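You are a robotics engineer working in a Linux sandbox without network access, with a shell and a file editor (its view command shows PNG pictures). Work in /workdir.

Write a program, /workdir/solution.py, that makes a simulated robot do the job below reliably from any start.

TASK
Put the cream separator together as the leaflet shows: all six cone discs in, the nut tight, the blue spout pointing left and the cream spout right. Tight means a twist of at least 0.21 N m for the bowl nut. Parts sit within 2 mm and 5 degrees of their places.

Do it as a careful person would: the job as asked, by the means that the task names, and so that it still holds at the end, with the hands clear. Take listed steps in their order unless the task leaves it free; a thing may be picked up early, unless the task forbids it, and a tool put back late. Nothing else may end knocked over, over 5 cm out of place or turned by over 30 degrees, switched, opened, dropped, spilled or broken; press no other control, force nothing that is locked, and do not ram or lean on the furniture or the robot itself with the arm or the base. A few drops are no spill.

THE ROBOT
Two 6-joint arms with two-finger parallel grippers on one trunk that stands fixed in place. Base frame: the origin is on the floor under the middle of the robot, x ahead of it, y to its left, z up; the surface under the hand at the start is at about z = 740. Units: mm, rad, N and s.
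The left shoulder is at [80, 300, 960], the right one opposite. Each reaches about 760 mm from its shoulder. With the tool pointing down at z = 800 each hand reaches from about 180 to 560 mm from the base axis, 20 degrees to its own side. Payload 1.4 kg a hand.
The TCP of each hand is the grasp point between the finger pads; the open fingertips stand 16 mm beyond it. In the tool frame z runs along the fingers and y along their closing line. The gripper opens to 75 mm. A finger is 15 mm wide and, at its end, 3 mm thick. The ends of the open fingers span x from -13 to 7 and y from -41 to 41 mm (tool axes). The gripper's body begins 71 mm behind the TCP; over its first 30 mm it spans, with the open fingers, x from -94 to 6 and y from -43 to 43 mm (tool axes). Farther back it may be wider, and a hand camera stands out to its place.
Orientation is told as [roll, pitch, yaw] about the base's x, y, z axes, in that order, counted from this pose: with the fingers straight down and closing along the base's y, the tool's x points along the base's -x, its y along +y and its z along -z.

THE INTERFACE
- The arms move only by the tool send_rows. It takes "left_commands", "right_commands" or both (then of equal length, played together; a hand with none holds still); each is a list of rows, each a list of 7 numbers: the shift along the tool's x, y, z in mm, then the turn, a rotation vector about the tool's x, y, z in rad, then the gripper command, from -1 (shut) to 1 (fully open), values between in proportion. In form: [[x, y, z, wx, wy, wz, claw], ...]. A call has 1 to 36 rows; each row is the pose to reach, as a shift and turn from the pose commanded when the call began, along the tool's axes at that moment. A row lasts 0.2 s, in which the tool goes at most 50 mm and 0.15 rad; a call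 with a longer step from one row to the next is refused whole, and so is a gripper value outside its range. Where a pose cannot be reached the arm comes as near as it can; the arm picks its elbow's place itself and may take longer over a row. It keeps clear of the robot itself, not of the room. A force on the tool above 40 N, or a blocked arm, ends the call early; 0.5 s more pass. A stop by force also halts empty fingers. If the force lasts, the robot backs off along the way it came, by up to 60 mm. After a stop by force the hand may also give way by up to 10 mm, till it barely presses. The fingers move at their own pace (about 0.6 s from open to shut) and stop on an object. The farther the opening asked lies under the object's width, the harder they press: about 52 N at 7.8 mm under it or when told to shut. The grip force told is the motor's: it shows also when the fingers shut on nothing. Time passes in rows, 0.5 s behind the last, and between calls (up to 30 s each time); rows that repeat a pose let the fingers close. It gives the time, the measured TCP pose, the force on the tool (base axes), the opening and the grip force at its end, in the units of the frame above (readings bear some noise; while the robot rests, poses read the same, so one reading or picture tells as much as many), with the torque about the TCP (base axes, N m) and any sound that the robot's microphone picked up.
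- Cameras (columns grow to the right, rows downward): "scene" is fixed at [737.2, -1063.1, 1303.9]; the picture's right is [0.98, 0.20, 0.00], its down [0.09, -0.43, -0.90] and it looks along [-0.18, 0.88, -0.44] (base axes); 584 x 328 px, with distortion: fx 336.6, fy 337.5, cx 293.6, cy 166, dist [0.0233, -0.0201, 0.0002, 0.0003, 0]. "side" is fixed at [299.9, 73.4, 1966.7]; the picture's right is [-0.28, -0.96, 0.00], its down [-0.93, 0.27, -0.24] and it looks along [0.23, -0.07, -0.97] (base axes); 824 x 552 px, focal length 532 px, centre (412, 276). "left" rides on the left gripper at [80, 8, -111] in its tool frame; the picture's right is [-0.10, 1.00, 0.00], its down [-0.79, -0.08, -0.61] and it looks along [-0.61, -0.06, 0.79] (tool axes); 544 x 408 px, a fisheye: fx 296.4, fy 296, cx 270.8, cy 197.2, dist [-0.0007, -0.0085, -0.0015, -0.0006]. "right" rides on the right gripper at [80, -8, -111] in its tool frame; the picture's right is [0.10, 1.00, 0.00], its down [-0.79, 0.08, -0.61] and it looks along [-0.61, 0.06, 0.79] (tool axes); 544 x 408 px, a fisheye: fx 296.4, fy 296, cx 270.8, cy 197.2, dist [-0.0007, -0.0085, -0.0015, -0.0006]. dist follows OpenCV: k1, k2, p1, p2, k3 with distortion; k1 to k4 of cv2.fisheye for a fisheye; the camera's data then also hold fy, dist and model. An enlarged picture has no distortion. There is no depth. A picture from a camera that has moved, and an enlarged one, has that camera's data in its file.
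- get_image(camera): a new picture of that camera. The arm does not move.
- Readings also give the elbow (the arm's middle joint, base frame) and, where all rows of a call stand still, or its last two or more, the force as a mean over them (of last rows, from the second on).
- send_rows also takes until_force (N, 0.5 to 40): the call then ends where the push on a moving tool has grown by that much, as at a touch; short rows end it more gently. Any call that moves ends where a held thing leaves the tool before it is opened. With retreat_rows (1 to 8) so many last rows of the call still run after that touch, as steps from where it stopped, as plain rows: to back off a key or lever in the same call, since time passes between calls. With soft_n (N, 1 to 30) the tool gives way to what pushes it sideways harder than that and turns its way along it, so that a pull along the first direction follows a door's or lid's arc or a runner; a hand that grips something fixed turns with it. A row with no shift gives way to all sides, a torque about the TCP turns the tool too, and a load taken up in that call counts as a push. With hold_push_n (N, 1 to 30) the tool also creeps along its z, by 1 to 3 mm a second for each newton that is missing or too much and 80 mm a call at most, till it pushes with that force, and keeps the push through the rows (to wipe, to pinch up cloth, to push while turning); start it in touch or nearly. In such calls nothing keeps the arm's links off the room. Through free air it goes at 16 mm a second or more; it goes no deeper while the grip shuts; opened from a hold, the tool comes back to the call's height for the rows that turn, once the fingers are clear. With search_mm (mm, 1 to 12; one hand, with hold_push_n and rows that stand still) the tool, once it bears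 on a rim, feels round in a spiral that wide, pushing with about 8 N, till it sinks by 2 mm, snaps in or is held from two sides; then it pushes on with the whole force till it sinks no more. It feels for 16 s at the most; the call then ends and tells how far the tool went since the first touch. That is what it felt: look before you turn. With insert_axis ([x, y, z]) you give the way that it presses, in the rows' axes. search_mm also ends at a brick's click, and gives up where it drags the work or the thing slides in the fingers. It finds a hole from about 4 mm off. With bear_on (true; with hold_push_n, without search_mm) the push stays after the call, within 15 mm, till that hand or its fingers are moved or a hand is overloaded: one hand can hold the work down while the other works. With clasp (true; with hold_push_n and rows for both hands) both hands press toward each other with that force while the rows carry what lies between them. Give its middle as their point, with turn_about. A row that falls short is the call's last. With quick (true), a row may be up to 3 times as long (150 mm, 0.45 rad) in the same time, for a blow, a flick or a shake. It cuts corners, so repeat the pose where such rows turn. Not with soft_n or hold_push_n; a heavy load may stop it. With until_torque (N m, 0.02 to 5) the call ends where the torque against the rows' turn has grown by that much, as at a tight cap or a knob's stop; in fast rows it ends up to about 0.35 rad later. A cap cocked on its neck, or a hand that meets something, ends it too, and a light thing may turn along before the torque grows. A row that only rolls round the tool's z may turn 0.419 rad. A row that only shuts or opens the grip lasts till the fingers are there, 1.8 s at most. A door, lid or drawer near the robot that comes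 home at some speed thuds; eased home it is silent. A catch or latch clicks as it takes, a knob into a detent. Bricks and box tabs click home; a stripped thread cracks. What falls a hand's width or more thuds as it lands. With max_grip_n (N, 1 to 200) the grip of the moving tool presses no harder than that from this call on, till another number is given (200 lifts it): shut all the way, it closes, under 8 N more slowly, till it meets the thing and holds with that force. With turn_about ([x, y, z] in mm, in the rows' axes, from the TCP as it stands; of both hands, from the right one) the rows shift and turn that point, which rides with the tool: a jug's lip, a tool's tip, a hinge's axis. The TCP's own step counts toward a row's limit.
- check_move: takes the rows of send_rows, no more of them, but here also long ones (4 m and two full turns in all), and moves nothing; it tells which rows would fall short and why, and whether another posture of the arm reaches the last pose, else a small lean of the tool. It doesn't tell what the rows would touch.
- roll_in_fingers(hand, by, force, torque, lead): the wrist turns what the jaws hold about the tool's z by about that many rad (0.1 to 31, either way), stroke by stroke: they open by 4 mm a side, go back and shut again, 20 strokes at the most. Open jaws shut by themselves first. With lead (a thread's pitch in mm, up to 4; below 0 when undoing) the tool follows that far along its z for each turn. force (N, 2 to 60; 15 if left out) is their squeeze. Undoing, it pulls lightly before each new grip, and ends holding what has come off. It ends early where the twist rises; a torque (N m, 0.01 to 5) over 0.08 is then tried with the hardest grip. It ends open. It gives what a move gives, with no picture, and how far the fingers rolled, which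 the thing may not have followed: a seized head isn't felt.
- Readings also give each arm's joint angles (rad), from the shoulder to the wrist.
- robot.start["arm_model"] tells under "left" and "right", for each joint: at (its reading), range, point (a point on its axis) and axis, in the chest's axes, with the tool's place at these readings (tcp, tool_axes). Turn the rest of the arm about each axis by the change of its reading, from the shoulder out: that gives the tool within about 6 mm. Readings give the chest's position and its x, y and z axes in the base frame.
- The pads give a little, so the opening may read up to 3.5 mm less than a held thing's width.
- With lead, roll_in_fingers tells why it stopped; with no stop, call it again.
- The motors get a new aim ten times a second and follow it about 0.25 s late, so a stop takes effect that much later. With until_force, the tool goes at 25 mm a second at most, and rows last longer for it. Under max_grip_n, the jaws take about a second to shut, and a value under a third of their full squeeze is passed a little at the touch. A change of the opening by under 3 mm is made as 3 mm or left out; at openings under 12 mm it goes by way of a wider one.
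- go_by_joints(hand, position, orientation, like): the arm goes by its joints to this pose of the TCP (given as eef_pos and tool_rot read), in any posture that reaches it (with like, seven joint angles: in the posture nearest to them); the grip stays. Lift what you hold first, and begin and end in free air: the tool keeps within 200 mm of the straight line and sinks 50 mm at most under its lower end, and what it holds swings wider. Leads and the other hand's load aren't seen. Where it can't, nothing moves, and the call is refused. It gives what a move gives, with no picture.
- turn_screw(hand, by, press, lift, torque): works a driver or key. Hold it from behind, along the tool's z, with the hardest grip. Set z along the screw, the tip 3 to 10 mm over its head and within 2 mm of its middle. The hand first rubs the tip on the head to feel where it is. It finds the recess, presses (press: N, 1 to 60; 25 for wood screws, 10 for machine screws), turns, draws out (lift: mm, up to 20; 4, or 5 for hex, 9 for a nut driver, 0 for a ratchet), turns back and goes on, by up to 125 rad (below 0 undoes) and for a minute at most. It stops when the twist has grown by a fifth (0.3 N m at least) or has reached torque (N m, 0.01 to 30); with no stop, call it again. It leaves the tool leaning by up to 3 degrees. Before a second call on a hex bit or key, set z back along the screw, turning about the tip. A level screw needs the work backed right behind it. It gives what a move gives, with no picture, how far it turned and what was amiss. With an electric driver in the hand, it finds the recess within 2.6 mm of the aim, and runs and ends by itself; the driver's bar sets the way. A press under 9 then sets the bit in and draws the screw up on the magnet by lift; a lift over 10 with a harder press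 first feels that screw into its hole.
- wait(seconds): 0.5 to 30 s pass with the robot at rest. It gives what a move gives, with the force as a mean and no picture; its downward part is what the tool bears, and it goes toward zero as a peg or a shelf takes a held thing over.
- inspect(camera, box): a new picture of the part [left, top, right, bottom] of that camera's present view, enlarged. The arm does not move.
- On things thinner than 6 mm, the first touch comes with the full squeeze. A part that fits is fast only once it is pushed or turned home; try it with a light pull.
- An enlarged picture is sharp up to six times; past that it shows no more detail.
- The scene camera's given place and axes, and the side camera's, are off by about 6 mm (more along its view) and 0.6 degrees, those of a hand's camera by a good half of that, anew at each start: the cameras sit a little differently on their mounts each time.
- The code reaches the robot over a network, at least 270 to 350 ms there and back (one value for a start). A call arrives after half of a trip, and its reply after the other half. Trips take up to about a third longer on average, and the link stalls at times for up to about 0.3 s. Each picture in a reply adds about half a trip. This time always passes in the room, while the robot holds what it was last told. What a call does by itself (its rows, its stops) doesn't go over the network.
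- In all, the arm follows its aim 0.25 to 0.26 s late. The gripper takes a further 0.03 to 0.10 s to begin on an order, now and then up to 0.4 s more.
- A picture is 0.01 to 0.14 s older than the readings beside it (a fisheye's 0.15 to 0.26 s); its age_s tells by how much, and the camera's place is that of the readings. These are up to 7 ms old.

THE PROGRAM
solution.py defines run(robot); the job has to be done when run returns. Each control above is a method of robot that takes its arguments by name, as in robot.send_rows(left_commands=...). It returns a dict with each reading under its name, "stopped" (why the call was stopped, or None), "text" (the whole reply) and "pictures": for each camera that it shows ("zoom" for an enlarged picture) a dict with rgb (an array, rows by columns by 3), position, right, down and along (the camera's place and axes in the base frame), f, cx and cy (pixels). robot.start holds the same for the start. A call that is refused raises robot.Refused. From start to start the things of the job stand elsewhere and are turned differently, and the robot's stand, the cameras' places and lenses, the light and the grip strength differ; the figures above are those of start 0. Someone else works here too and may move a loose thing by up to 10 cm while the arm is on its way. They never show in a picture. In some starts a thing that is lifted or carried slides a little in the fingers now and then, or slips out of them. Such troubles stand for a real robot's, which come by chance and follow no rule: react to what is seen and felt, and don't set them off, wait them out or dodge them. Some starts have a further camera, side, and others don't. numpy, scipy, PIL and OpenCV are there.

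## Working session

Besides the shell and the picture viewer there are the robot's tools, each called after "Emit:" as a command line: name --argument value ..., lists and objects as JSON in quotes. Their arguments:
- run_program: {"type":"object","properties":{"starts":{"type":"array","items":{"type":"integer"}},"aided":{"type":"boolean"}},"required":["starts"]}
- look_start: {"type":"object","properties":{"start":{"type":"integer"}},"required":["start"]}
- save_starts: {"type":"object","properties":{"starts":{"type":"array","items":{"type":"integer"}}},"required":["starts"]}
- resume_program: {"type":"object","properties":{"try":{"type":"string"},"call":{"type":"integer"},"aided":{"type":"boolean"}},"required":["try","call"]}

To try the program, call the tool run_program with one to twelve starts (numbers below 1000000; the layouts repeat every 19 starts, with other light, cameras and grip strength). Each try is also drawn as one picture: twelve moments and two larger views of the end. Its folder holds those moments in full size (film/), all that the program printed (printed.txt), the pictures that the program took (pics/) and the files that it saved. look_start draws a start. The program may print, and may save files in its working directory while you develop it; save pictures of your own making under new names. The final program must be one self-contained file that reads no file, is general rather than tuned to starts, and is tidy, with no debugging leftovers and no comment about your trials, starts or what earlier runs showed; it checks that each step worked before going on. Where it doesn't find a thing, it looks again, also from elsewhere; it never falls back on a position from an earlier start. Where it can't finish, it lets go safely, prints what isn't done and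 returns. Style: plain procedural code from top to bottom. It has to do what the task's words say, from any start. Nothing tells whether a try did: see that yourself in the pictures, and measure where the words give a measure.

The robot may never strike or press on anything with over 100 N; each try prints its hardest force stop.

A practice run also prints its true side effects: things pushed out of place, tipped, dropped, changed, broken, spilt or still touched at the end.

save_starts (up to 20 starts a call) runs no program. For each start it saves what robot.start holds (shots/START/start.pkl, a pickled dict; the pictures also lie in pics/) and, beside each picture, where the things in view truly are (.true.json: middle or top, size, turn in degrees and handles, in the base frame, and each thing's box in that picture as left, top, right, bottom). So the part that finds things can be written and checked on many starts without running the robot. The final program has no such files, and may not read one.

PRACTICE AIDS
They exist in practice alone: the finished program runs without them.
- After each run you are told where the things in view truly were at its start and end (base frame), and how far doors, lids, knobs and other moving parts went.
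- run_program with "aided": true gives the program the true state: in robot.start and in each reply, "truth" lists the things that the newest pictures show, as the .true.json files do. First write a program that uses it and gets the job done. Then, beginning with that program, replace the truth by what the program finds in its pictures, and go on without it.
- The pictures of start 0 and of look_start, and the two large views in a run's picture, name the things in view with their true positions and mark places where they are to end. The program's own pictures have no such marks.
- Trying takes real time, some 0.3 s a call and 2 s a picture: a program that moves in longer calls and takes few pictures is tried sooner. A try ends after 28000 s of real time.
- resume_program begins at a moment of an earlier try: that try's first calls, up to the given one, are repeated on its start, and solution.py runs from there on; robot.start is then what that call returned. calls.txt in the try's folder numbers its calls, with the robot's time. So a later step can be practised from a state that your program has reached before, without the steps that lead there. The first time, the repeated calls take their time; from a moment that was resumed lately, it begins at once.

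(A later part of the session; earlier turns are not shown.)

```bash
cd /workdir && cat src/04_arm.py src/05_belief.py src/06_seeing.py
```

```text
# ---------------------------------------------------------------- the arms' geometry

UPPER_ARM, FOREARM, FOREARM_BEND = 264.0, np.hypot(60, 245), np.arctan2(-60, 245)
WRIST_TO_TCP = np.array([44, 0, 166.3])
CAMERA_ON_HAND = np.array([80.3, 8, -110.8])
JOINT_LOW = np.array([-2.5, -1.53, 0.04, -1.53, -1.53, -2.05])
JOINT_HIGH = np.array([2.5, 2.05, 3.05, 1.53, 1.53, 2.05])


def shoulder(hand):
    return np.array([60, 300 * SIDE[hand], 960])


def forward(joints):
    """The tool's pose, counted from the shoulder."""
    heading, lift, elbow, pitch, yaw, roll = joints
    swing = spin(2, heading)
    wrist = spin(1, lift + elbow + pitch)
    place = [20, 0, 0] + spin(1, lift)[:, 2] * UPPER_ARM + spin(1, lift + elbow) @ [-60, 0, 245] + wrist[:, 2] * 74
    axes = swing @ wrist @ spin(0, yaw) @ spin(2, roll)
    return pose(swing @ place + axes @ WRIST_TO_TCP, axes)


def backward(T, least=0):
    """The joints for tool poses counted from the shoulder, and how far the arm could still stretch; where that is
    under the least, the joints fall short."""
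    x, y, z = np.moveaxis(T[..., :3, 3] - T[..., :3, :3] @ WRIST_TO_TCP, -1, 0)
    heading = np.arctan2(y, x)
    M = spin(2, -heading) @ T[..., :3, :3]
    pitch = np.arctan2(M[..., 0, 2], M[..., 2, 2]) % (2 * np.pi)
    out, up = np.hypot(x, y) - 20 - 74 * np.sin(pitch), z - 74 * np.cos(pitch)
    span = np.hypot(out, up)
    kept = np.minimum(span, UPPER_ARM + FOREARM - least)
    bend = np.arccos(np.clip((kept ** 2 - UPPER_ARM ** 2 - FOREARM ** 2) / (2 * UPPER_ARM * FOREARM), -1, 1))
    lift = np.arctan2(out, up) - np.arctan2(FOREARM * np.sin(bend), UPPER_ARM + FOREARM * np.cos(bend))
    elbow = bend - FOREARM_BEND
    joints = [heading, lift, elbow, pitch - lift - elbow, -np.arcsin(np.clip(M[..., 1, 2], -1, 1)),
              np.arctan2(M[..., 1, 0], M[..., 1, 1])]
    return np.stack(joints, -1), UPPER_ARM + FOREARM - span


# ---------------------------------------------------------------- what is believed
# One Kalman filter holds all that is uncertain, six numbers to a slot: each arm's joint offsets, the seat of its
# shoulder and of its camera, its play at the last few pictures, and the pose of each part.

SLOTS, PLAY_SLOTS = 38, 8
SHOULDER_DROOP = -0.9 * DEG
DEAD_BAND = np.array([0.15, 0.38, 0.29, 0.28, 0.22, 0.21]) * DEG
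world = SimpleNamespace()


def new_slot():
    world.used += 1
    return world.used - 1


def reset_slot(slot, spread, axes=np.eye(6)):
    span = slice(6 * slot, 6 * slot + 6)
    world.mean[slot] = 0
    world.cov[span] = world.cov[:, span] = 0
    world.cov[span, span] = axes @ np.diag(np.square(spread)) @ axes.T
    return slot


def spread_of(across, up, lean, yaw=0.0):
    return [across, across, up, lean * DEG, lean * DEG, yaw * DEG]


def reset_lead(arm):
    """Each joint's aim lies ahead of it by its sag, and by its friction the way it moves."""
    arm.lead, arm.doubt = np.c_[np.zeros(6), DEAD_BAND], np.tile(np.diag([0.3 * DEG, 0.06 * DEG]) ** 2, (6, 1, 1))


def start_belief(robot):
    world.robot, world.used, world.parts, world.arms, world.tube_seen, world.fixtures = robot, 0, {}, {}, set(), []
    world.mean, world.cov = np.zeros((SLOTS, 6)), np.zeros((6 * SLOTS, 6 * SLOTS))
    world.aside = dict.fromkeys(ORDER, np.zeros(2))
    world.slots = {name: new_slot() for name in ['base', *ORDER]}
    for hand in SIDE:
        world.arms[hand] = SimpleNamespace(
            offsets=reset_slot(new_slot(), np.array([0.7, 0.8, 0.8, 2.4, 1.6, 2.5]) * DEG),
            seat=reset_slot(new_slot(), spread_of(1.2, 1.2, 0.45)), lens=new_slot(),
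            plays=[new_slot() for _ in range(PLAY_SLOTS)], moved=True, grip=1.0)
        reset_lead(world.arms[hand])
    note(robot.start)
    for hand, arm in world.arms.items():
        arm.aim, arm.mount = arm.read, inverse(arm.read) @ camera_pose(robot.start['pictures'][hand])
        arm.home, arm.home_joints = arm.read[:3, 3], arm.joints
        arm.bias = arm.read[:3, :3] @ (CAMERA_ON_HAND * [1, SIDE[hand], 1] - arm.mount[:3, 3])
        arm.mount[:3, 3] = CAMERA_ON_HAND * [1, SIDE[hand], 1]
        reset_slot(arm.lens, [2, 2, 4.5, 0.3 * DEG, 0.3 * DEG, 0.3 * DEG], np.kron(np.eye(2), arm.mount[:3, :3]))
        world.mean[arm.seat] = np.r_[-arm.bias, 0, SHOULDER_DROOP, 0]


def note(reply):
    """Keeps the readings of a reply."""
    for hand, arm in world.arms.items():
        axes = Rotation.from_euler('xyz', reply[hand + '_tool_rot']).as_matrix() @ DOWN
        arm.read = pose(reply[hand + '_eef_pos'], axes)
        arm.joints = backward(shifted(arm.read, -shoulder(hand)))[0]
        arm.opening, arm.force = reply[hand + '_grip_width'], np.array(reply[hand + '_ft_force'])
        arm.torque = np.array(reply[hand + '_ft_torque'])
    return reply


def stance():
    return {hand: (arm.joints, arm.plays[0]) for hand, arm in world.arms.items()}


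def seat_pose(hand):
    """The shoulder's pose, such that the TCP read true at the start, where the arm was zeroed."""
    arm = world.arms[hand]
    seat = nudged(pose(arm.home), world.mean[arm.seat])
    return seat @ pose(-forward(arm.home_joints + world.mean[arm.offsets])[:3, 3])


def tool_pose(hand, then=None):
    """Where the tool truly is (or was, in an earlier stance)."""
    arm, (joints, play) = world.arms[hand], (then or stance())[hand]
    return nudged(seat_pose(hand) @ forward(joints + world.mean[arm.offsets]), world.mean[play])


def joints_for(hand, T):
    """What the joints read when the tool is truly at T, and how far the arm could still stretch."""
    arm = world.arms[hand]
    joints, slack = backward(inverse(seat_pose(hand)) @ nudged(T, -world.mean[arm.plays[0]]), least=2.2)
    return joints - world.mean[arm.offsets], slack


def lens_pose(hand):
    arm = world.arms[hand]
    return nudged(arm.mount, world.mean[arm.lens])


def eye_pose(picture):
    return tool_pose(picture['hand'], picture['stance']) @ lens_pose(picture['hand'])


def believe(name, on, T, spread):
    """From now on the part is at T on the bench (None), in a hand or on the base."""
    axes = np.kron(np.eye(2), T[:3, :3] if on in SIDE else np.eye(3))
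    world.parts[name] = SimpleNamespace(kind=kind_of(name), on=on, T=T, slot=reset_slot(world.slots[name], spread, axes))


def widen(slot, root):
    span = slice(6 * slot, 6 * slot + 6)
    world.cov[span, span] += root @ root.T


def loosen(name, spread):
    """Allows for a part having shifted that much since it was last seen."""
    widen(world.parts[name].slot, np.kron(np.eye(2), world.parts[name].T[:3, :3]) * spread)


def slacken(name, shift, degrees):
    """Allows for a held part having slid that far in the fingers, and swung that far about them."""
    swing = np.vstack([np.cross(local_pose(name)[:3, 3], np.eye(3)), np.eye(3)]) * degrees * DEG
    widen(world.parts[name].slot, np.hstack([swing, shift * np.eye(6, 3)]))


def local_pose(name):
    part = world.parts[name]
    return nudged(part.T, world.mean[part.slot])


def part_pose(name, then=None):
    on = world.parts[name].on
    return (np.eye(4) if on is None else tool_pose(on, then) if on in SIDE else part_pose(on, then)) @ local_pose(name)


def slots_of(name, then):
    if name is None:
        return set()
    if name in SIDE:
        return {world.arms[name].offsets, world.arms[name].seat, then[name][1]}
    return {world.parts[name].slot} | slots_of(world.parts[name].on, then)


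def linearise(predict, slots):
    """A predicted pose, its covariance with the whole state, and its own."""
    T, slope = predict(), np.zeros((6, 6 * SLOTS))
    for slot in slots:
        for k in range(6):
            world.mean[slot, k] += 1e-5
            slope[:, 6 * slot + k] = difference(predict(), T) / 1e-5
            world.mean[slot, k] -= 1e-5
    shared = world.cov @ slope.T
    return T, shared, slope @ shared


def learn(shared, prior, change, information):
    """Takes in that a predicted pose is better off by `change`, known with that information."""
    gain = np.linalg.solve(prior, shared.T).T
    world.mean += (gain @ change).reshape(-1, 6)
    world.cov -= gain @ (prior - np.linalg.inv(np.linalg.inv(prior) + information)) @ gain.T


def pin(name, height):
    """Takes in that a part stands level at this height."""
    T, shared, prior = linearise(lambda: local_pose(name), [world.parts[name].slot])
    information = np.diag([0, 0, 0.25 ** -2, (0.25 * DEG) ** -2, (0.25 * DEG) ** -2, 0])
    error = difference(pose([*T[:2, 3], height], spin(2, yaw_of(T))), T)
    learn(shared, prior, np.linalg.solve(information + np.linalg.inv(prior), information @ error), information)


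# ---------------------------------------------------------------- seeing

# A spout's tube against its body, in brightness, redness and blueness, and by how much that varies.
TUBE_COLOUR = {'milk spout': ((0.3, -0.06, 0.06), (0.3, 0.1, 0.12)),
               'cream spout': ((0.48, -0.03, 0.05), (0.2, 0.05, 0.08))}
TUBE_TURNS = wrap(np.arange(180) * 2 * DEG)


def take_picture(hand, box=None):
    """A picture from the hand, taken again if the arm had not yet come to rest."""
    arm = world.arms[hand]
    if arm.moved:
        arm.plays, arm.moved = arm.plays[-1:] + arm.plays[:-1], False
        reset_slot(arm.plays[0], spread_of(1.2, 1, 0.17, 0.17))
    for _ in range(3):
        if box is None:
            picture = world.robot.get_image(camera=hand)['pictures'][hand]
        else:
            picture = world.robot.inspect(camera=hand, box=[int(v) for v in box])['pictures']['zoom']
        if np.linalg.norm((arm.read @ arm.mount)[:3, 3] - arm.bias - picture['position']) < 1:
            break
        note(world.robot.wait(seconds=0.5))
    return dict(picture, hand=hand, stance=stance(), opening=arm.opening)


def mask_hand(picture, fingers=True):
    """Marks the pixels that the hand's own body, and its fingers, leave free."""
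    rows, columns = picture['rgb'].shape[:2]
    free = np.zeros((rows, columns), np.uint8)
    free[2:-2, 2:-2] = 1
    shapes = [np.array([(9, -130, -60), (9, 130, -60), (60, 130, -100), (60, -130, -100)], float)]
    if fingers:
        finger = np.vstack([FINGER_OUTER[::-1], FINGER_INNER, [(-58, 0, -62), (7, 0, -66)]])
        shapes += [(finger + [0, picture['opening'] / 2, 0]) * [1, sign, 1] for sign in (1, -1)]
    for corners in shapes:
        line = np.vstack([np.linspace(a, b, 12) for a, b in zip(corners, np.roll(corners, -1, 0))])
        pixels = project(picture, carry_points(inverse(lens_pose(picture['hand'])), line))
        cv2.fillPoly(free, [np.round(np.clip(pixels, -20000, 20000)).astype(np.int32)], 0)
    if picture.get('model') == 'fisheye':
        y, x = np.mgrid[:rows, :columns]
        free[np.hypot(x - picture['cx'], y - picture['cy']) > 1.04 * picture['f']] = 0
    margin = 2 * int(2.5 + picture['f'] / 200) + 1
    picture['free'] = cv2.erode(free, np.ones((margin, margin), np.uint8)) > 0
    find_edges(picture)
    return picture


def robust_step(slopes, offsets, weights, half, stiffness, strayed):
    """The change that best explains the edges' offsets, stray ones aside, and the information in them."""
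    step = np.zeros(len(stiffness))
    for _ in range(4):
        trust = weights / (1 + ((offsets - slopes @ step) / (half / 5)) ** 2) / 0.35 ** 2
        information = (slopes * trust[:, None]).T @ slopes
        step = np.linalg.solve(information + stiffness, slopes.T @ (trust * offsets) - stiffness @ strayed)
    return step, information


def refine(picture, T, expected, prior, edges_at):
    """Slides a pose onto the nearest edges: the pose, the information in them, and the share of them that fit."""
    stiffness = np.linalg.inv(prior)
    for half in (5, 4, 3, 3):
        pixels, normals, weights, moves = drawn(picture, T, edges_at(T, 3.5))
        if len(pixels) < 12:
            return T, np.zeros((6, 6)), 0.0
        offsets, clear = edge_offsets(picture, pixels, normals, half)
        across, trust = np.einsum('ni,nik->nk', normals, moves), weights * clear * min(1, 40 / weights.sum())
        step, information = robust_step(across, offsets, trust, half, stiffness, difference(T, expected))
        T = nudged(T, step)
    fitting = np.minimum(1, 1.5 * clear) * np.exp(-0.5 * ((offsets - across @ step) / 0.9) ** 2)
    return T, information, fitting @ weights / (weights.sum() + 3)


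def match(picture, expected, prior, edges_at):
    """The pose near the expected one (both in the camera's frame) that fits the picture best."""
    root = np.linalg.cholesky(prior)
    pixels, normals, weights, moves = drawn(picture, expected, edges_at(expected, 7))
    if len(pixels) < 10:
        return expected, np.zeros((6, 6)), 0.0
    results = []
    for change in search(picture, pixels, normals, weights, moves @ root):
        results.append(refine(picture, nudged(expected, root @ change), expected, prior, edges_at))
    return max(results, key=lambda r: r[2] - 0.004 * np.sum(np.linalg.solve(root, difference(r[0], expected)) ** 2))


def seen_pose(picture, name):
    """A part's believed pose in the frame of a picture's camera."""
    return inverse(eye_pose(picture)) @ part_pose(name, picture['stance'])


def blockers_of(name, picture):
    """The solids of other parts that may stand between the camera and this one, in the camera's frame."""
    sight, found = carry_points(seen_pose(picture, name), [0, 0, HEIGHT[world.parts[name].kind] / 2]), []
    for other, part in world.parts.items():
        T = seen_pose(picture, other)
        along = np.clip(T[:3, 3] @ sight / (sight @ sight), 0, 1)
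        size = RADIUS[world.parts[name].kind] + RADIUS[part.kind] + HEIGHT[part.kind] + 75 * (other in POINTING)
        if other != name and np.linalg.norm(T[:3, 3] - along * sight) < size + 20:
            found += solids(part.kind, T)
    return found


def pixels_of(picture, points):
    """Whole pixels of points in the camera's frame; those outside the view land on its masked border."""
    pixels = project(picture, points) * (points[..., 2:] > 5) + 0.5
    return np.clip(pixels, 0, np.array(picture['free'].shape[::-1]) - 1).astype(np.int32)


def colours_at(picture, points):
    """Brightness, redness and blueness, as logarithms, at points in the camera's frame, and which of them are free."""
    x, y = pixels_of(picture, points).T
    red, green, blue = 2 * np.log(picture['soft'][y, x]).T
    return np.c_[green, red - green, blue - green], picture['free'][y, x]


def main_colour(picture, points):
    colours, free = colours_at(picture, points)
    return np.median(colours[free], 0) if free.sum() >= 10 else np.full(3, np.nan)


def colour_of(picture, name):
    """The colour of a part's body; not a number if it is hidden."""
    T, section = seen_pose(picture, name), SECTION[kind_of(name)]
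    points = np.vstack([circle(r, z, 16) for r, z, _ in (section + np.roll(section, -1, 0)) / 2])
    points = 0.996 * carry_points(T, points)
    return main_colour(picture, points[unblocked(points, [(kind_of(name), T)] + blockers_of(name, picture))])


def tube_votes(picture, name):
    """For each turn of a spout about its axis, how a picture speaks for its tube lying there: for it where a band of
    the spout's colour stands out, against it where another colour shows, and neither way where it would be hidden."""
    T = seen_pose(picture, name)
    tubes = T @ pose(axes=spin(2, TUBE_TURNS)) @ TUBE
    lines = carry_points(tubes, np.linspace([0, 0, 10], [0, 0, 68], 12))
    points, across = lines.reshape(-1, 3), np.cross(tubes[:, None, :3, 2], lines).reshape(-1, 3)
    across *= 11 / np.linalg.norm(across, axis=1, keepdims=True)
    (middle, free), *sides = [colours_at(picture, points + k * across) for k in (0, 1, -1)]
    shown = free & unblocked(2 * points, [(name, T)]) & unblocked(points, blockers_of(name, picture))
    lighter, tolerance = TUBE_COLOUR[name]
    unlike = np.sum(((middle - colour_of(picture, name) - lighter) / tolerance) ** 2, 1)
    band = np.min([1 - np.exp(-np.sum(((side - middle) / tolerance) ** 2, 1)) for side, _ in sides], 0)
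    votes = np.nan_to_num(shown * (np.exp(-unlike / 4) * band - 0.5 * np.clip(unlike / 4 - 1, 0, 1)))
    return votes.reshape(len(TUBE_TURNS), -1).mean(1) * min(1, 500 / np.linalg.norm(T[:3, 3])) ** 2


def turn_spout(name, votes):
    """Turns the belief about a spout to where the votes have its tube."""
    best = np.argmax(gaussian_filter1d(votes, 1, mode='wrap') + 0.2 * gaussian_filter1d(votes, 8, mode='wrap'))
    world.parts[name].T = world.parts[name].T @ pose(axes=spin(2, TUBE_TURNS[best]))
    loosen(name, spread_of(0, 0, 0, 4))


def tells_turn(T):
    """Whether the tube of a spout, at T in the camera's frame, is seen from far enough above to tell its turn."""
    tube = T @ TUBE
    across = np.cross(tube[:3, 2], tube[:3, 3])
    return abs(T[:3, 1] @ across) > 0.35 * np.linalg.norm(across)


def observe_solid(picture, name, shape, need):
    """The share of a solid's outline that shows near its believed place; if that is enough, learns from it."""
    hand, then, blockers = picture['hand'], picture['stance'], blockers_of(name, picture)
    expected, shared, prior = linearise(lambda: seen_pose(picture, name),
                                        slots_of(name, then) | slots_of(hand, then) | {world.arms[hand].lens})

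    def edges_at(T, pixels):
        return part_edges(kind_of(name), shape, T, pixels * np.linalg.norm(T[:3, 3]) / picture['f'], blockers)

    size = np.median(np.r_[np.hypot(*edges_at(expected, 7)[0][:, :2].T), RADIUS[shape]])
    depth = np.r_[expected[:3, 3], 0, 0, 0] * max(0.007, 0.25 / size)
    prior = prior + np.diag(np.square([0.1] * 3 + [0.25 * DEG] * 3)) + np.outer(depth, depth)
    T, information, fit = match(picture, expected, prior, edges_at)
    if fit >= need:
        learn(shared, prior, difference(T, expected), information)
    return fit


def observe(picture, name, need=0.5):
    """Looks for a part's body, and then, by its colour first, for a spout's tube; gives the body's fit.
    The tube is sought far from its believed place only if it plainly isn't there."""
    if 'free' not in picture:
        mask_hand(picture)
    fit = observe_solid(picture, name, kind_of(name), need)
    if fit >= need and name in POINTING and tells_turn(seen_pose(picture, name)):
        votes = tube_votes(picture, name)
        votes *= (votes[0] < -0.2) | (np.abs(TUBE_TURNS) < 11 * DEG)
        stands_out = votes.max() > 0.4
        if stands_out and votes[0] < 0.5 * votes.max():
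            turn_spout(name, votes)
        if (stands_out or world.parts[name].on) and observe_solid(picture, name, 'tube', 0.48) >= 0.48:
            world.tube_seen.add(name)
    return fit


def observe_fingers(picture):
    """Finds the fingers in a picture, which tells how the camera sits on the hand."""
    hand, picture = picture['hand'], mask_hand(dict(picture), fingers=False)
    expected, shared, prior = linearise(lambda: inverse(lens_pose(hand)), [world.arms[hand].lens])
    prior = prior + np.diag(np.square([0.15] * 3 + [0.1 * DEG] * 3))
    edges = finger_edges(picture['opening'])
    T, information, fit = match(picture, expected, prior, lambda *_: edges)
    if fit >= 0.45:
        learn(shared, prior, difference(T, expected), information)


def offset_in(picture, names):
    """How far off the first one's axis the last of these parts sits, by one fit of them all, level at their seats."""
    places = np.outer(np.arange(len(names)) > 0, (part_pose(names[-1]) - part_pose(names[0]))[:2, 3])
    rests = [pose([0, 0, 0 if name == 'base' else WAY_DOWN[name].seat], spin(2, yaw_of(part_pose(name)))) for name in names]
    frame, blockers = seen_pose(picture, names[0]) @ inverse(rests[0]), [blockers_of(name, picture) for name in names]
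    stiffness = np.diag(np.array([5] * 3 + [DEG] * 3 + [3] * places[1:].size) ** -2)
    for half in (5, 4, 3, 3):
        rows = []
        for k, name in enumerate(names):
            T = frame @ shifted(rests[k], [*places[k], 0])
            pixels, normals, weights, moves = drawn(picture, T, part_edges(name, name, T, 2, blockers[k]))
            if len(pixels):
                offsets, clear = edge_offsets(picture, pixels, normals, half)
                shift, swing = np.split(np.einsum('ni,nik->nk', normals, moves), 2, 1)
                own = np.kron(np.eye(len(names))[k, 1:], shift @ frame[:3, :2])
                rows.append(np.c_[offsets, 0.4 * weights * clear, shift, swing + np.cross(T[:3, 3] - frame[:3, 3], shift), own])
        rows = np.vstack(rows)
        step = robust_step(rows[:, 2:], *rows.T[:2], half, stiffness, np.r_[np.zeros(6), places[1:].ravel()])[0]
        frame, places[1:] = nudged(frame, step[:6]), places[1:] + step[6:].reshape(-1, 2)
    return places[-1]


def zoom_box(hand, names, margin=12):
    """The square of the hand camera's view that holds these parts; None if they need the whole view."""
    picture = world.robot.start['pictures'][hand]
    back = inverse(tool_pose(hand) @ lens_pose(hand))
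    pixels = [project(picture, carry_points(T, circle(r, z, 12)))
              for name in names for shape, T in solids(kind_of(name), back @ part_pose(name))
              for r, z, weight in SECTION[shape] if weight and (shape != 'base' or z > 100)]
    pixels = np.clip(np.vstack(pixels), 0, [544, 300])
    low, high = pixels.min(0), pixels.max(0)
    half = max((high - low).max() / 2 + margin, 55)
    middle = np.clip((low + high) / 2, half, [544 - half, 408 - half])
    return np.r_[middle - half, middle + half] if half < 175 else None
```

```bash
cd /workdir && cat src/07_finding.py src/08_moving.py src/09_room.py
```

```text
# ---------------------------------------------------------------- finding the parts

GRID_STEP, TILE = 5.0, 20
GRID = np.stack(np.meshgrid(np.arange(300, 900, GRID_STEP), np.arange(-800, 700, GRID_STEP), indexing='ij'), -1)
BOARD_TOP, PEG_REST = TABLE + 8, TABLE + 20
ON_BOARD = ['necked disc', 'ring', *DISCS]
BY_SIZE = ['can', 'cream spout', 'milk spout', 'chamber', 'hood', 'float', *ON_BOARD, 'nut']

# Brightness, redness and blueness against the bench's wood, as logarithms.
STEEL, BRASS = (-0.18, -0.09, 0.09), (-0.43, 0.13, -0.54)
COLOUR = {'ring': (-0.7, 0.04, -0.04), 'necked disc': BRASS, 'nut': BRASS, 'milk spout': (-0.42, -0.31, 0.41),
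          'cream spout': (0.21, -0.08, -0.02), 'float': (-0.03, 0.36, -0.67)}


def ground_point(picture, pixel, height):
    """Where the line of sight through a pixel of a wide picture meets a level plane."""
    off = (np.array(pixel) - [picture['cx'], picture['cy']]) / picture['f']
    angle, eye = np.linalg.norm(off) + 1e-9, eye_pose(picture)
    sight = eye[:3, :3] @ np.r_[off * np.sin(angle) / angle, np.cos(angle)]
    return eye[:3, 3] + sight * (height - eye[2, 3]) / min(sight[2], -1e-3)


def unclaimed(picture):
    """The pixels that neither the hand nor a known part covers."""
    free = np.ones(picture['free'].shape, np.uint8)
    for name, part in world.parts.items():
        for shape, T in solids(part.kind, seen_pose(picture, name)):
            rings = [carry_points(T, circle(r, z, 16)) for r, z, _ in SECTION[shape]]
            if min(ring[:, 2].min() for ring in rings) > 5:
                for pair in zip(rings, rings[1:]):
                    outline = np.clip(project(picture, np.vstack(pair)), -5000, 5000).round().astype(np.int32)
                    cv2.fillConvexPoly(free, cv2.convexHull(outline), 0)
    return picture['free'] & (cv2.erode(free, np.ones((7, 7), np.uint8)) > 0)


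def outline_scores(picture, free, T, edges, offsets):
    """For a body at T, shifted by each of the offsets: how well its edges show, and the share of them in view."""
    back = inverse(eye_pose(picture))
    points, directions = carry_points(back @ T, edges[0]), edges[1] @ (back @ T)[:3, :3].T
    along = project(picture, points + 0.05 * directions) - project(picture, points)
    direction = np.round(np.arctan2(-along[:, 0], along[:, 1]) * BINS / np.pi).astype(np.int32) % BINS
    x, y = np.moveaxis(pixels_of(picture, (points + (offsets @ back[:3, :3].T)[:, None]).astype(np.float32)), -1, 0)
    nearness = min(1, 450 / np.linalg.norm(carry_points(back, T[:3, 3]))) ** 2
    shown, weights = free[y, x], nearness * edges[2] / (edges[2].sum() + 2)
    return np.array([(edge_level(picture, 2)[1][direction, y + 1, x + 1] * shown) @ weights, shown @ weights])


def scan(pictures, kind, rest):
    """How well the outline of a part in its resting pose shows in the pictures, for each place on the bench."""
    total = np.zeros((2, *GRID.shape[:2]))
    offsets = np.pad((GRID[:TILE, :TILE] - GRID[:TILE, :TILE].mean((0, 1))).reshape(-1, 2), ((0, 0), (0, 1)))
    for picture in pictures:
        eye, free, found = eye_pose(picture), unclaimed(picture), np.zeros_like(total)
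        for i, j in np.ndindex(len(GRID) // TILE, GRID.shape[1] // TILE):
            rows, columns = slice(i * TILE, (i + 1) * TILE), slice(j * TILE, (j + 1) * TILE)
            T = shifted(rest, [*GRID[rows, columns].mean((0, 1)), 0])
            middle = carry_points(inverse(eye), T[:3, 3])
            distance = np.linalg.norm(middle)
            if middle[2] > 0.4 * distance and distance < 850:
                edges = turned_edges(kind, carry_points(inverse(T), eye[:3, 3]), 7 * distance / picture['f'])
                found[:, rows, columns] = outline_scores(picture, free, T, edges, offsets).reshape(2, TILE, TILE)
        total += found + [cv2.dilate(layer, np.ones((3, 3))) for layer in found]
    return total[0] / (total[1] + 0.8)


def has_its_colour(pictures, name):
    bench = np.insert(GRID[20:90:4, 40:260:4].reshape(-1, 2), 2, TABLE, 1)
    colours = np.array([colour_of(picture, name) - main_colour(picture, carry_points(inverse(eye_pose(picture)), bench))
                        for picture in pictures])
    colours = colours[np.isfinite(colours[:, 0])]
    return len(colours) > 0 and (np.abs(np.median(colours, 0) - COLOUR.get(name, STEEL)) < [0.85, 0.2, 0.3]).all()


def apart(kind, places, name=None):
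    """Whether a part of this kind at these places would stand apart from the other known parts."""
    return np.all([np.linalg.norm(places - part_pose(other)[:2, 3], axis=-1) > RADIUS[kind] + RADIUS[part.kind] - 25
                   for other, part in world.parts.items() if other != name], 0)


def borne_out(pictures, name, least=0.56):
    """Whether a part shows clearly at its believed place; if not, it is forgotten and nothing is learnt."""
    kept = world.mean.copy(), world.cov.copy()
    place = part_pose(name)[:3, 3]
    nearest = sorted(pictures, key=lambda picture: np.linalg.norm(eye_pose(picture)[:3, 3] - place))
    fits = sorted(observe(picture, name) for picture in nearest)
    if fits[-1] > least and fits[-2] > least - 0.1 and apart(kind_of(name), part_pose(name)[:2, 3], name):
        return True
    world.mean, world.cov = kept
    del world.parts[name]
    return False


def find_base(pictures):
    """Looks for the separator's red base."""
    patches = []
    for picture in pictures:
        red, green, blue = np.moveaxis(cv2.blur(picture['rgb'], (3, 3)) + 3.0, -1, 0)
        mask = picture['free'] & (red > 1.9 * green) & (blue > 0.62 * green)
        _, _, sizes, middles = cv2.connectedComponentsWithStats(mask.astype(np.uint8))
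        for size, middle in zip(sizes[1:, 4], middles[1:]):
            place = ground_point(picture, middle, TABLE + 45)
            if size > 250 and 350 < place[0] < 900 and abs(place[1]) < 500:
                patches.append((size, *place[:2]))
    places = np.array(sorted(patches, reverse=True)).reshape(-1, 3)[:, 1:]
    for place in [np.median(places[:5], 0), *places[:4]] if len(places) else []:
        believe('base', None, pose([*place, TABLE]), spread_of(30, 0.5, 0.2))
        if borne_out(pictures, 'base'):
            return True
    return False


def find_parts(pictures, names, least):
    """Looks all over the bench for these parts, which are of one kind."""
    kind, names = kind_of(names[0]), list(names)
    for height in (PEG_REST, TABLE, BOARD_TOP) if names[0] in ON_BOARD else (TABLE, BOARD_TOP):
        scores = scan(pictures, kind, pose([0, 0, height])) * apart(kind, GRID)
        for _ in range(len(names) + 5):
            best = np.unravel_index(np.argmax(scores), scores.shape)
            if scores[best] < 0.08:
                break
            scores[np.linalg.norm(GRID - GRID[best], axis=2) < 0.5 * RADIUS[kind] + 10] = 0
            name, T = names[0], pose([*GRID[best], height])
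            believe(name, None, T, spread_of(4, 0.5, 0.3))
            if not has_its_colour(pictures, name):
                del world.parts[name]
                continue
            if name in POINTING:
                world.tube_seen.discard(name)
                turn_spout(name, sum(tube_votes(picture, name) for picture in pictures))
            if borne_out(pictures, name, least):
                names.pop(0)
                if not names:
                    return


def find_missing(pictures):
    """Looks for all parts whose place isn't known, first for those that show most clearly."""
    for least in (0.66, 0.56):
        for kind in dict.fromkeys(map(kind_of, BY_SIZE)):
            names = [name for name in BY_SIZE if kind_of(name) == kind and name not in world.parts]
            if names:
                find_parts(pictures, names, least)


# ---------------------------------------------------------------- moving

STIFFNESS = np.array([80, 80, 80, 10, 10, 10]) * 1000.0
WEIGHT = {'ring': 0, 'disc': 0.15, 'necked disc': 0.3, 'hood': 1.8, 'nut': 0.3, 'milk spout': 1.3, 'cream spout': 1.1,
          'chamber': 1.2, 'float': 0.2, 'can': 2.0}


def held_by(hand):
    return next((name for name, part in world.parts.items() if part.on == hand), None)


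def send(hand, aims, opening=None, **options):
    """Sends the poses to aim at in one call, and keeps track of the last one."""
    arm = world.arms[hand]
    if opening is not None:
        arm.grip = float(np.clip(opening / 37.5 - 1, -1, 1))
    steps = [inverse(arm.aim) @ T for T in aims]
    rows = [[*map(float, T[:3, 3]), *map(float, turn_vector(T[:3, :3])), arm.grip] for T in steps]
    reply = note(world.robot.send_rows(**{hand + '_commands': rows}, **options))
    arm.aim, arm.moved = arm.read if reply['stopped'] else aims[-1], True
    return reply


def anchor(hand):
    """Tells the arm, in free air, to be where it is, so that its aim is known exactly."""
    arm = world.arms[hand]
    arm.aim, arm.moved = arm.read, True
    angles = Rotation.from_matrix(arm.aim[:3, :3] @ DOWN).as_euler('xyz')
    note(world.robot.go_by_joints(hand=hand, position=arm.aim[:3, 3].tolist(), orientation=angles.tolist()))


def between(start, end, step, swing=0.11):
    change = difference(end, start)
    count = int(np.ceil(max(np.linalg.norm(change[:3]) / step, np.linalg.norm(change[3:]) / swing, 1e-6)))
    return [nudged(start, change * k / count) for k in range(1, count + 1)]


def strain(joints, point, force):
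    """How far ahead of the joints their aims must lie for a point of the tool to exert this force."""
    here = carry_points(forward(joints), point)
    return np.array([(carry_points(forward(joints + 1e-4 * e), point) - here) @ force / 1e-4 for e in np.eye(6)]) / STIFFNESS


def adapt(arm, error, ways, travelled):
    """Learns each joint's sag and friction from where it came to rest; the sag changes as the arm travels."""
    arm.doubt[:, 0, 0] += (0.03 * DEG) ** 2 + (0.25 * DEG) ** 2 * min(1, travelled)
    arm.doubt[:, 1, 1] += (0.015 * DEG) ** 2 * (0.1 + min(1, travelled))
    slope = np.c_[np.abs(ways), ways]
    shared = np.einsum('jab,jb->ja', arm.doubt, slope)
    gain = shared / ((shared * slope).sum(1, keepdims=True) + (0.18 * DEG) ** 2)
    arm.doubt -= gain[:, :, None] * shared[:, None]
    arm.lead = np.clip(arm.lead + gain * error[:, None], [-1.5 * DEG, 0.03 * DEG], [1.5 * DEG, 0.7 * DEG])


def follow(hand, path, forces=None, opening=None, free=False, **options):
    """Takes the tool through true poses, one to a row, leading each joint by its sag, its friction and its load."""
    arm, name, aims = world.arms[hand], held_by(hand), []
    point = carry_points(local_pose(name), [0, 0, HEIGHT[world.parts[name].kind] / 2]) if name else np.zeros(3)
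    lift = np.array([0, 0, WEIGHT[world.parts[name].kind] if name else 0])
    (sag, friction), start, reached, ways = arm.lead.T, arm.joints, arm.joints, np.zeros(6)
    for k, T in enumerate(path):
        joints = joints_for(hand, T)[0]
        led = joints + friction * np.clip((joints - reached) / (0.06 * DEG), -1, 1)
        step = np.clip(reached, led - friction, led + friction) - reached
        reached, ways = reached + step, np.where(np.abs(step) > 1e-6, np.sign(step), ways)
        led += sag + strain(joints, point, lift if forces is None else lift + forces[k])
        aims += between(aims[-1] if aims else arm.aim, shifted(forward(led), shoulder(hand)), 48, 0.145)
    for first in range(0, len(aims), 32):
        piece = aims[first:first + 32]
        if send(hand, piece + piece[-1:] * (3 if first + 32 >= len(aims) else 0), opening, **options)['stopped']:
            return False
    if free and reach_margin(hand, path[-1]) > -1 and np.abs(reached - arm.joints).max() < 2 * DEG:
        adapt(arm, reached - arm.joints, ways, np.linalg.norm(reached - start))
    return True


def eased(start, end, step):
    """The poses from start to end, one to a row, with a gentle start and a gentle stop."""
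    change = difference(end, start)
    length = max(np.linalg.norm(change[:3]) / step, np.linalg.norm(change[3:]) / 0.13)
    t = np.linspace(0, 1, int(1.9 * length) + 5)[1:]
    return [nudged(start, change * share) for share in t ** 3 * (10 - 15 * t + 6 * t * t)]


def move(hand, *stops, step=44, free=True, **options):
    """Takes the tool through true poses along straight lines."""
    path = [tool_pose(hand)]
    for stop in stops:
        path += eased(path[-1], stop, step)
    return follow(hand, path[1:], free=free, **options)


def settle(hand, T, within=1.2, tries=3, free=True):
    """Corrects the tool's pose till it, or the part that it holds, is that near to where it should be, sideways."""
    point = local_pose(held_by(hand)) if held_by(hand) else np.eye(4)
    for _ in range(tries):
        error = difference(T @ point, tool_pose(hand) @ point)
        if np.linalg.norm(error[:2]) < within and abs(error[2]) < 1.9 and np.linalg.norm(error[3:]) < 0.9 * DEG:
            break
        move(hand, T, step=10, free=free)


def dip(hand, T):
    """Comes down on a pose from a little above it, the same way each time."""
    top = raised(T, 9)
    follow(hand, eased(tool_pose(hand), top, 10) + [top] * 2 + eased(top, T, 6))


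def sink(hand, depth):
    """Goes on down after a dip with the joints led as they are, which keeps the line best."""
    arm, T = world.arms[hand], tool_pose(hand)
    here, there = (forward(joints_for(hand, raised(T, height))[0]) for height in (0, -depth))
    aims = eased(arm.aim, nudged(arm.aim, difference(there, here)), 6)
    send(hand, aims + aims[-1:] * 3)


def ease_off(hand):
    """Aims the arm at where it is, so that it presses on nothing."""
    follow(hand, [tool_pose(hand)])


def set_grip(hand, opening, force=200):
    arm = world.arms[hand]
    send(hand, [arm.aim] * (6 if force < 200 else 3), opening, max_grip_n=force)
    return arm.opening


# ---------------------------------------------------------------- room to move
# The hand and what it holds are covered with balls (x, y, z, radius); all else is turned shapes.

FAR, CELL = 80.0, 0.5


def distance_map(section):
    """The distance to a turned shape, by height and radius."""
    outside = np.ones((int((190 + 2 * FAR) / CELL), int((90 + FAR) / CELL)), np.uint8)
    cv2.fillPoly(outside, [np.round((section[:, :2] + [0, FAR]) / CELL).astype(np.int32)], 0)
    return cv2.distanceTransform(outside, cv2.DIST_L2, cv2.DIST_MASK_PRECISE) * CELL


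DISTANCE = {shape: distance_map(section) for shape, section in SECTION.items()}


def hand_balls(hand, opening):
    """The balls round the fingertips, and those round the rest of the hand."""
    z = np.array([14, 7, 0, -7, -14, -23, -33, -44, -56])
    half = np.interp(-z, -FINGER_OUTER[:, 2], FINGER_OUTER[:, 1]) / 2
    front = np.interp(-z, [-15, 3, 24, 62], [-4.6, -19.5, -32.2, -58]) + 0.7 * half
    back = 6.7 - 0.7 * half
    fingers = np.vstack([np.c_[x, sign * (opening / 2 + half), z, half]
                         for x in (front, (front + back) / 2, back) for sign in (1, -1)])
    body = [(x, y, depth, 6) for x in (0, -30, -60, -88) for y in (-37, -18, 0, 18, 37) for depth in (-72, -95)]
    camera = [(x, y * SIDE[hand], depth, 0) for x in (80, 100) for y in (-3, 8, 19) for depth in (-106, -128)]
    wrist = [(60, 0, -125, 14), (30, 0, -130, 14), (-44, 0, -125, 32), (-44, 0, -160, 34), (-95, 0, -180, 42),
             (-44, 0, -200, 42), (-44, 0, -240, 42)]
    return fingers[fingers[:, 2] > -15], np.vstack([fingers[fingers[:, 2] <= -15], body, camera, wrist])


def part_balls(kind, T):
    rings = [carry_points(place, circle(r, z, int(r / 2.5) + 1)) for shape, place in solids(kind, T)
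             for r, z, _ in np.vstack([SECTION[shape], (SECTION[shape][1:] + SECTION[shape][:-1]) / 2])]
    points = np.vstack(rings)
    points = points[np.unique(np.round(points / 12), axis=0, return_index=True)[1]]
    return np.c_[points, np.full(len(points), 2)]


def note_fixtures():
    """Takes from the first look where the pegs and the crank stand, and which part of the bench is known to be there."""
    base = part_pose('base')[:3, 3]
    world.fixtures = [('crank', pose(base + [57, 0, 0])), ('handle', pose(base + [0, 0, 18], spin(1, np.pi / 2)))]
    pegs = {name: np.r_[part_pose(name)[:2, 3], TABLE] for name in ON_BOARD
            if name in world.parts and part_pose(name)[2, 3] > BOARD_TOP + 6}
    for name, place in pegs.items():
        world.fixtures += [('board', pose(place)), ('peg', pose(place))]
        if name == 'ring' and len(pegs) > 1:
            way = sorted((other - place for other in pegs.values()), key=np.linalg.norm)[1]
            for angle in np.arctan2(way[1], way[0]) + np.arange(4) * np.pi / 2:
                world.fixtures.append(('bar', pose(place + [0, 0, 16], spin(2, angle) @ spin(1, np.pi / 2))))
    feet = [carry_points(part_pose(name), circle(RADIUS[part.kind], 0, 12)) for name, part in world.parts.items()]
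    world.bench = cv2.convexHull(np.vstack(feet)[:, :2].astype(np.float32))


def obstacles(name=None, ahead=False):
    """All that stands about but the named part; ahead: as things will stand when that part's turn comes."""
    places = {other: part_pose(other) for other, part in world.parts.items() if part.on not in SIDE and other != name}
    if ahead:
        places.update({other: seated(other) for other in ORDER[:ORDER.index(name)]})
    return world.fixtures + [solid for other, T in places.items() for solid in solids(kind_of(other), T)]


def gap(poses, balls, things, walls=True):
    """For each pose, how near the balls come to the things, and to the bench and the leaflet behind the base."""
    points = carry_points(poses, balls[:, :3]).astype(np.float32)
    least = np.full(points.shape[:-1], FAR, np.float32)
    if not points.size:
        return least.min(-1)
    if walls:
        base = part_pose('base')[:3, 3]
        leaflet = np.maximum(base[0] + 195 - points[..., 0], base[1] + 80 - points[..., 1])
        least = np.minimum(least, np.minimum(points[..., 2] - TABLE, leaflet))
    low, high = points.reshape(-1, 3).min(0), points.reshape(-1, 3).max(0)
    for shape, T in things:
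        middle = carry_points(T, [0, 0, HEIGHT[shape] / 2])
        if np.linalg.norm(middle - np.clip(middle, low, high)) < np.hypot(RADIUS[shape], HEIGHT[shape] / 2) + 60:
            x, y, z = np.moveaxis((points - T[:3, 3].astype(np.float32)) @ T[:3, :3].astype(np.float32), -1, 0)
            rows, columns = DISTANCE[shape].shape
            at = np.clip((z + FAR) / CELL, 0, rows - 1), np.minimum(np.sqrt(x * x + y * y) / CELL, columns - 1)
            least = np.minimum(least, DISTANCE[shape][at[0].astype(np.int32), at[1].astype(np.int32)])
    return (least - balls[:, 3]).min(-1)


def reach_margin(hand, tools):
    """How far within the arm's reach and its joints' ranges these poses lie, on a scale like that of the gaps."""
    joints, slack = joints_for(hand, tools)
    return np.minimum((slack - 4) / 2, 60 * (np.minimum(joints - JOINT_LOW, JOINT_HIGH - joints).min(-1) - 0.02))


def drawn_in(hand, T, least=0):
    """T, brought toward the shoulder by that much at least, and as far as the arm's reach demands."""
    way = (shoulder(hand) - T[:3, 3]) * [1, 1, 0]
    tries = shifted(T, np.arange(least, 300, 10)[:, None] * way / np.linalg.norm(way))
    return tries[np.argmax(joints_for(hand, tries)[1] > 6)]


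def route(hand, goal, opening):
    """The stops on the way to a pose that best keeps the hand and its load off all things, and within reach."""
    start, name, things = tool_pose(hand), held_by(hand), obstacles()
    balls = np.vstack(hand_balls(hand, opening))
    if name:
        balls = np.vstack([balls, part_balls(kind_of(name), local_pose(name))])
    ways = [[goal]]
    for height in np.arange(min(start[2, 3], goal[2, 3]) + 30, 1140, 40):
        for pull in (0, 90):
            stops = [drawn_in(hand, raised(T, max(0, height - T[2, 3])), pull) for T in (start, goal)]
            ways.append([T for T, end in zip(stops, (start, goal)) if not np.allclose(T, end)] + [goal])
    best, least, tightest, dice = None, np.inf, 0, np.random.default_rng(0)
    for k in range(len(ways) + 300):
        if k >= len(ways) and tightest > 10:
            break
        way = ways[k] if k < len(ways) else varied(start, best, dice)
        poses = np.array([T for a, b in zip([start] + way, way) for T in between(a, b, 12, 0.08)])
        margin = reach_margin(hand, poses)
        cost = 0.8 * len(poses) + 5 * len(way) + 30 * np.sum(np.maximum(0, -margin))
        if cost < least:
            room = gap(poses, balls, things)
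            cost += np.sum(np.maximum(0, 30 - room) ** 2 / 30 + 50 * np.maximum(0, 7 - room))
        if cost < least:
            best, least, tightest = way, cost, min(room.min(), 12 + 4 * margin.min())
    return best


def varied(start, way, dice):
    """A way with one of its stops shifted and turned at random, or with a stop more."""
    way, k = list(way), dice.integers(len(way))
    if k == len(way) - 1 or len(way) < 4 and dice.random() < 0.3:
        before = ([start] + way)[k]
        way.insert(k, nudged(before, difference(way[k], before) * dice.random()))
    way[k] = nudged(way[k], dice.normal(size=6) * [40, 40, 30, 0, 0, 0.2] * dice.choice([0.4, 1]))
    return way


def travel(hand, goal, opening=None):
    heavy = held_by(hand) and WEIGHT[kind_of(held_by(hand))] > 1
    way = route(hand, goal, world.arms[hand].opening if opening is None else opening)
    return move(hand, *way, step=30 if heavy else 44, opening=opening)
```

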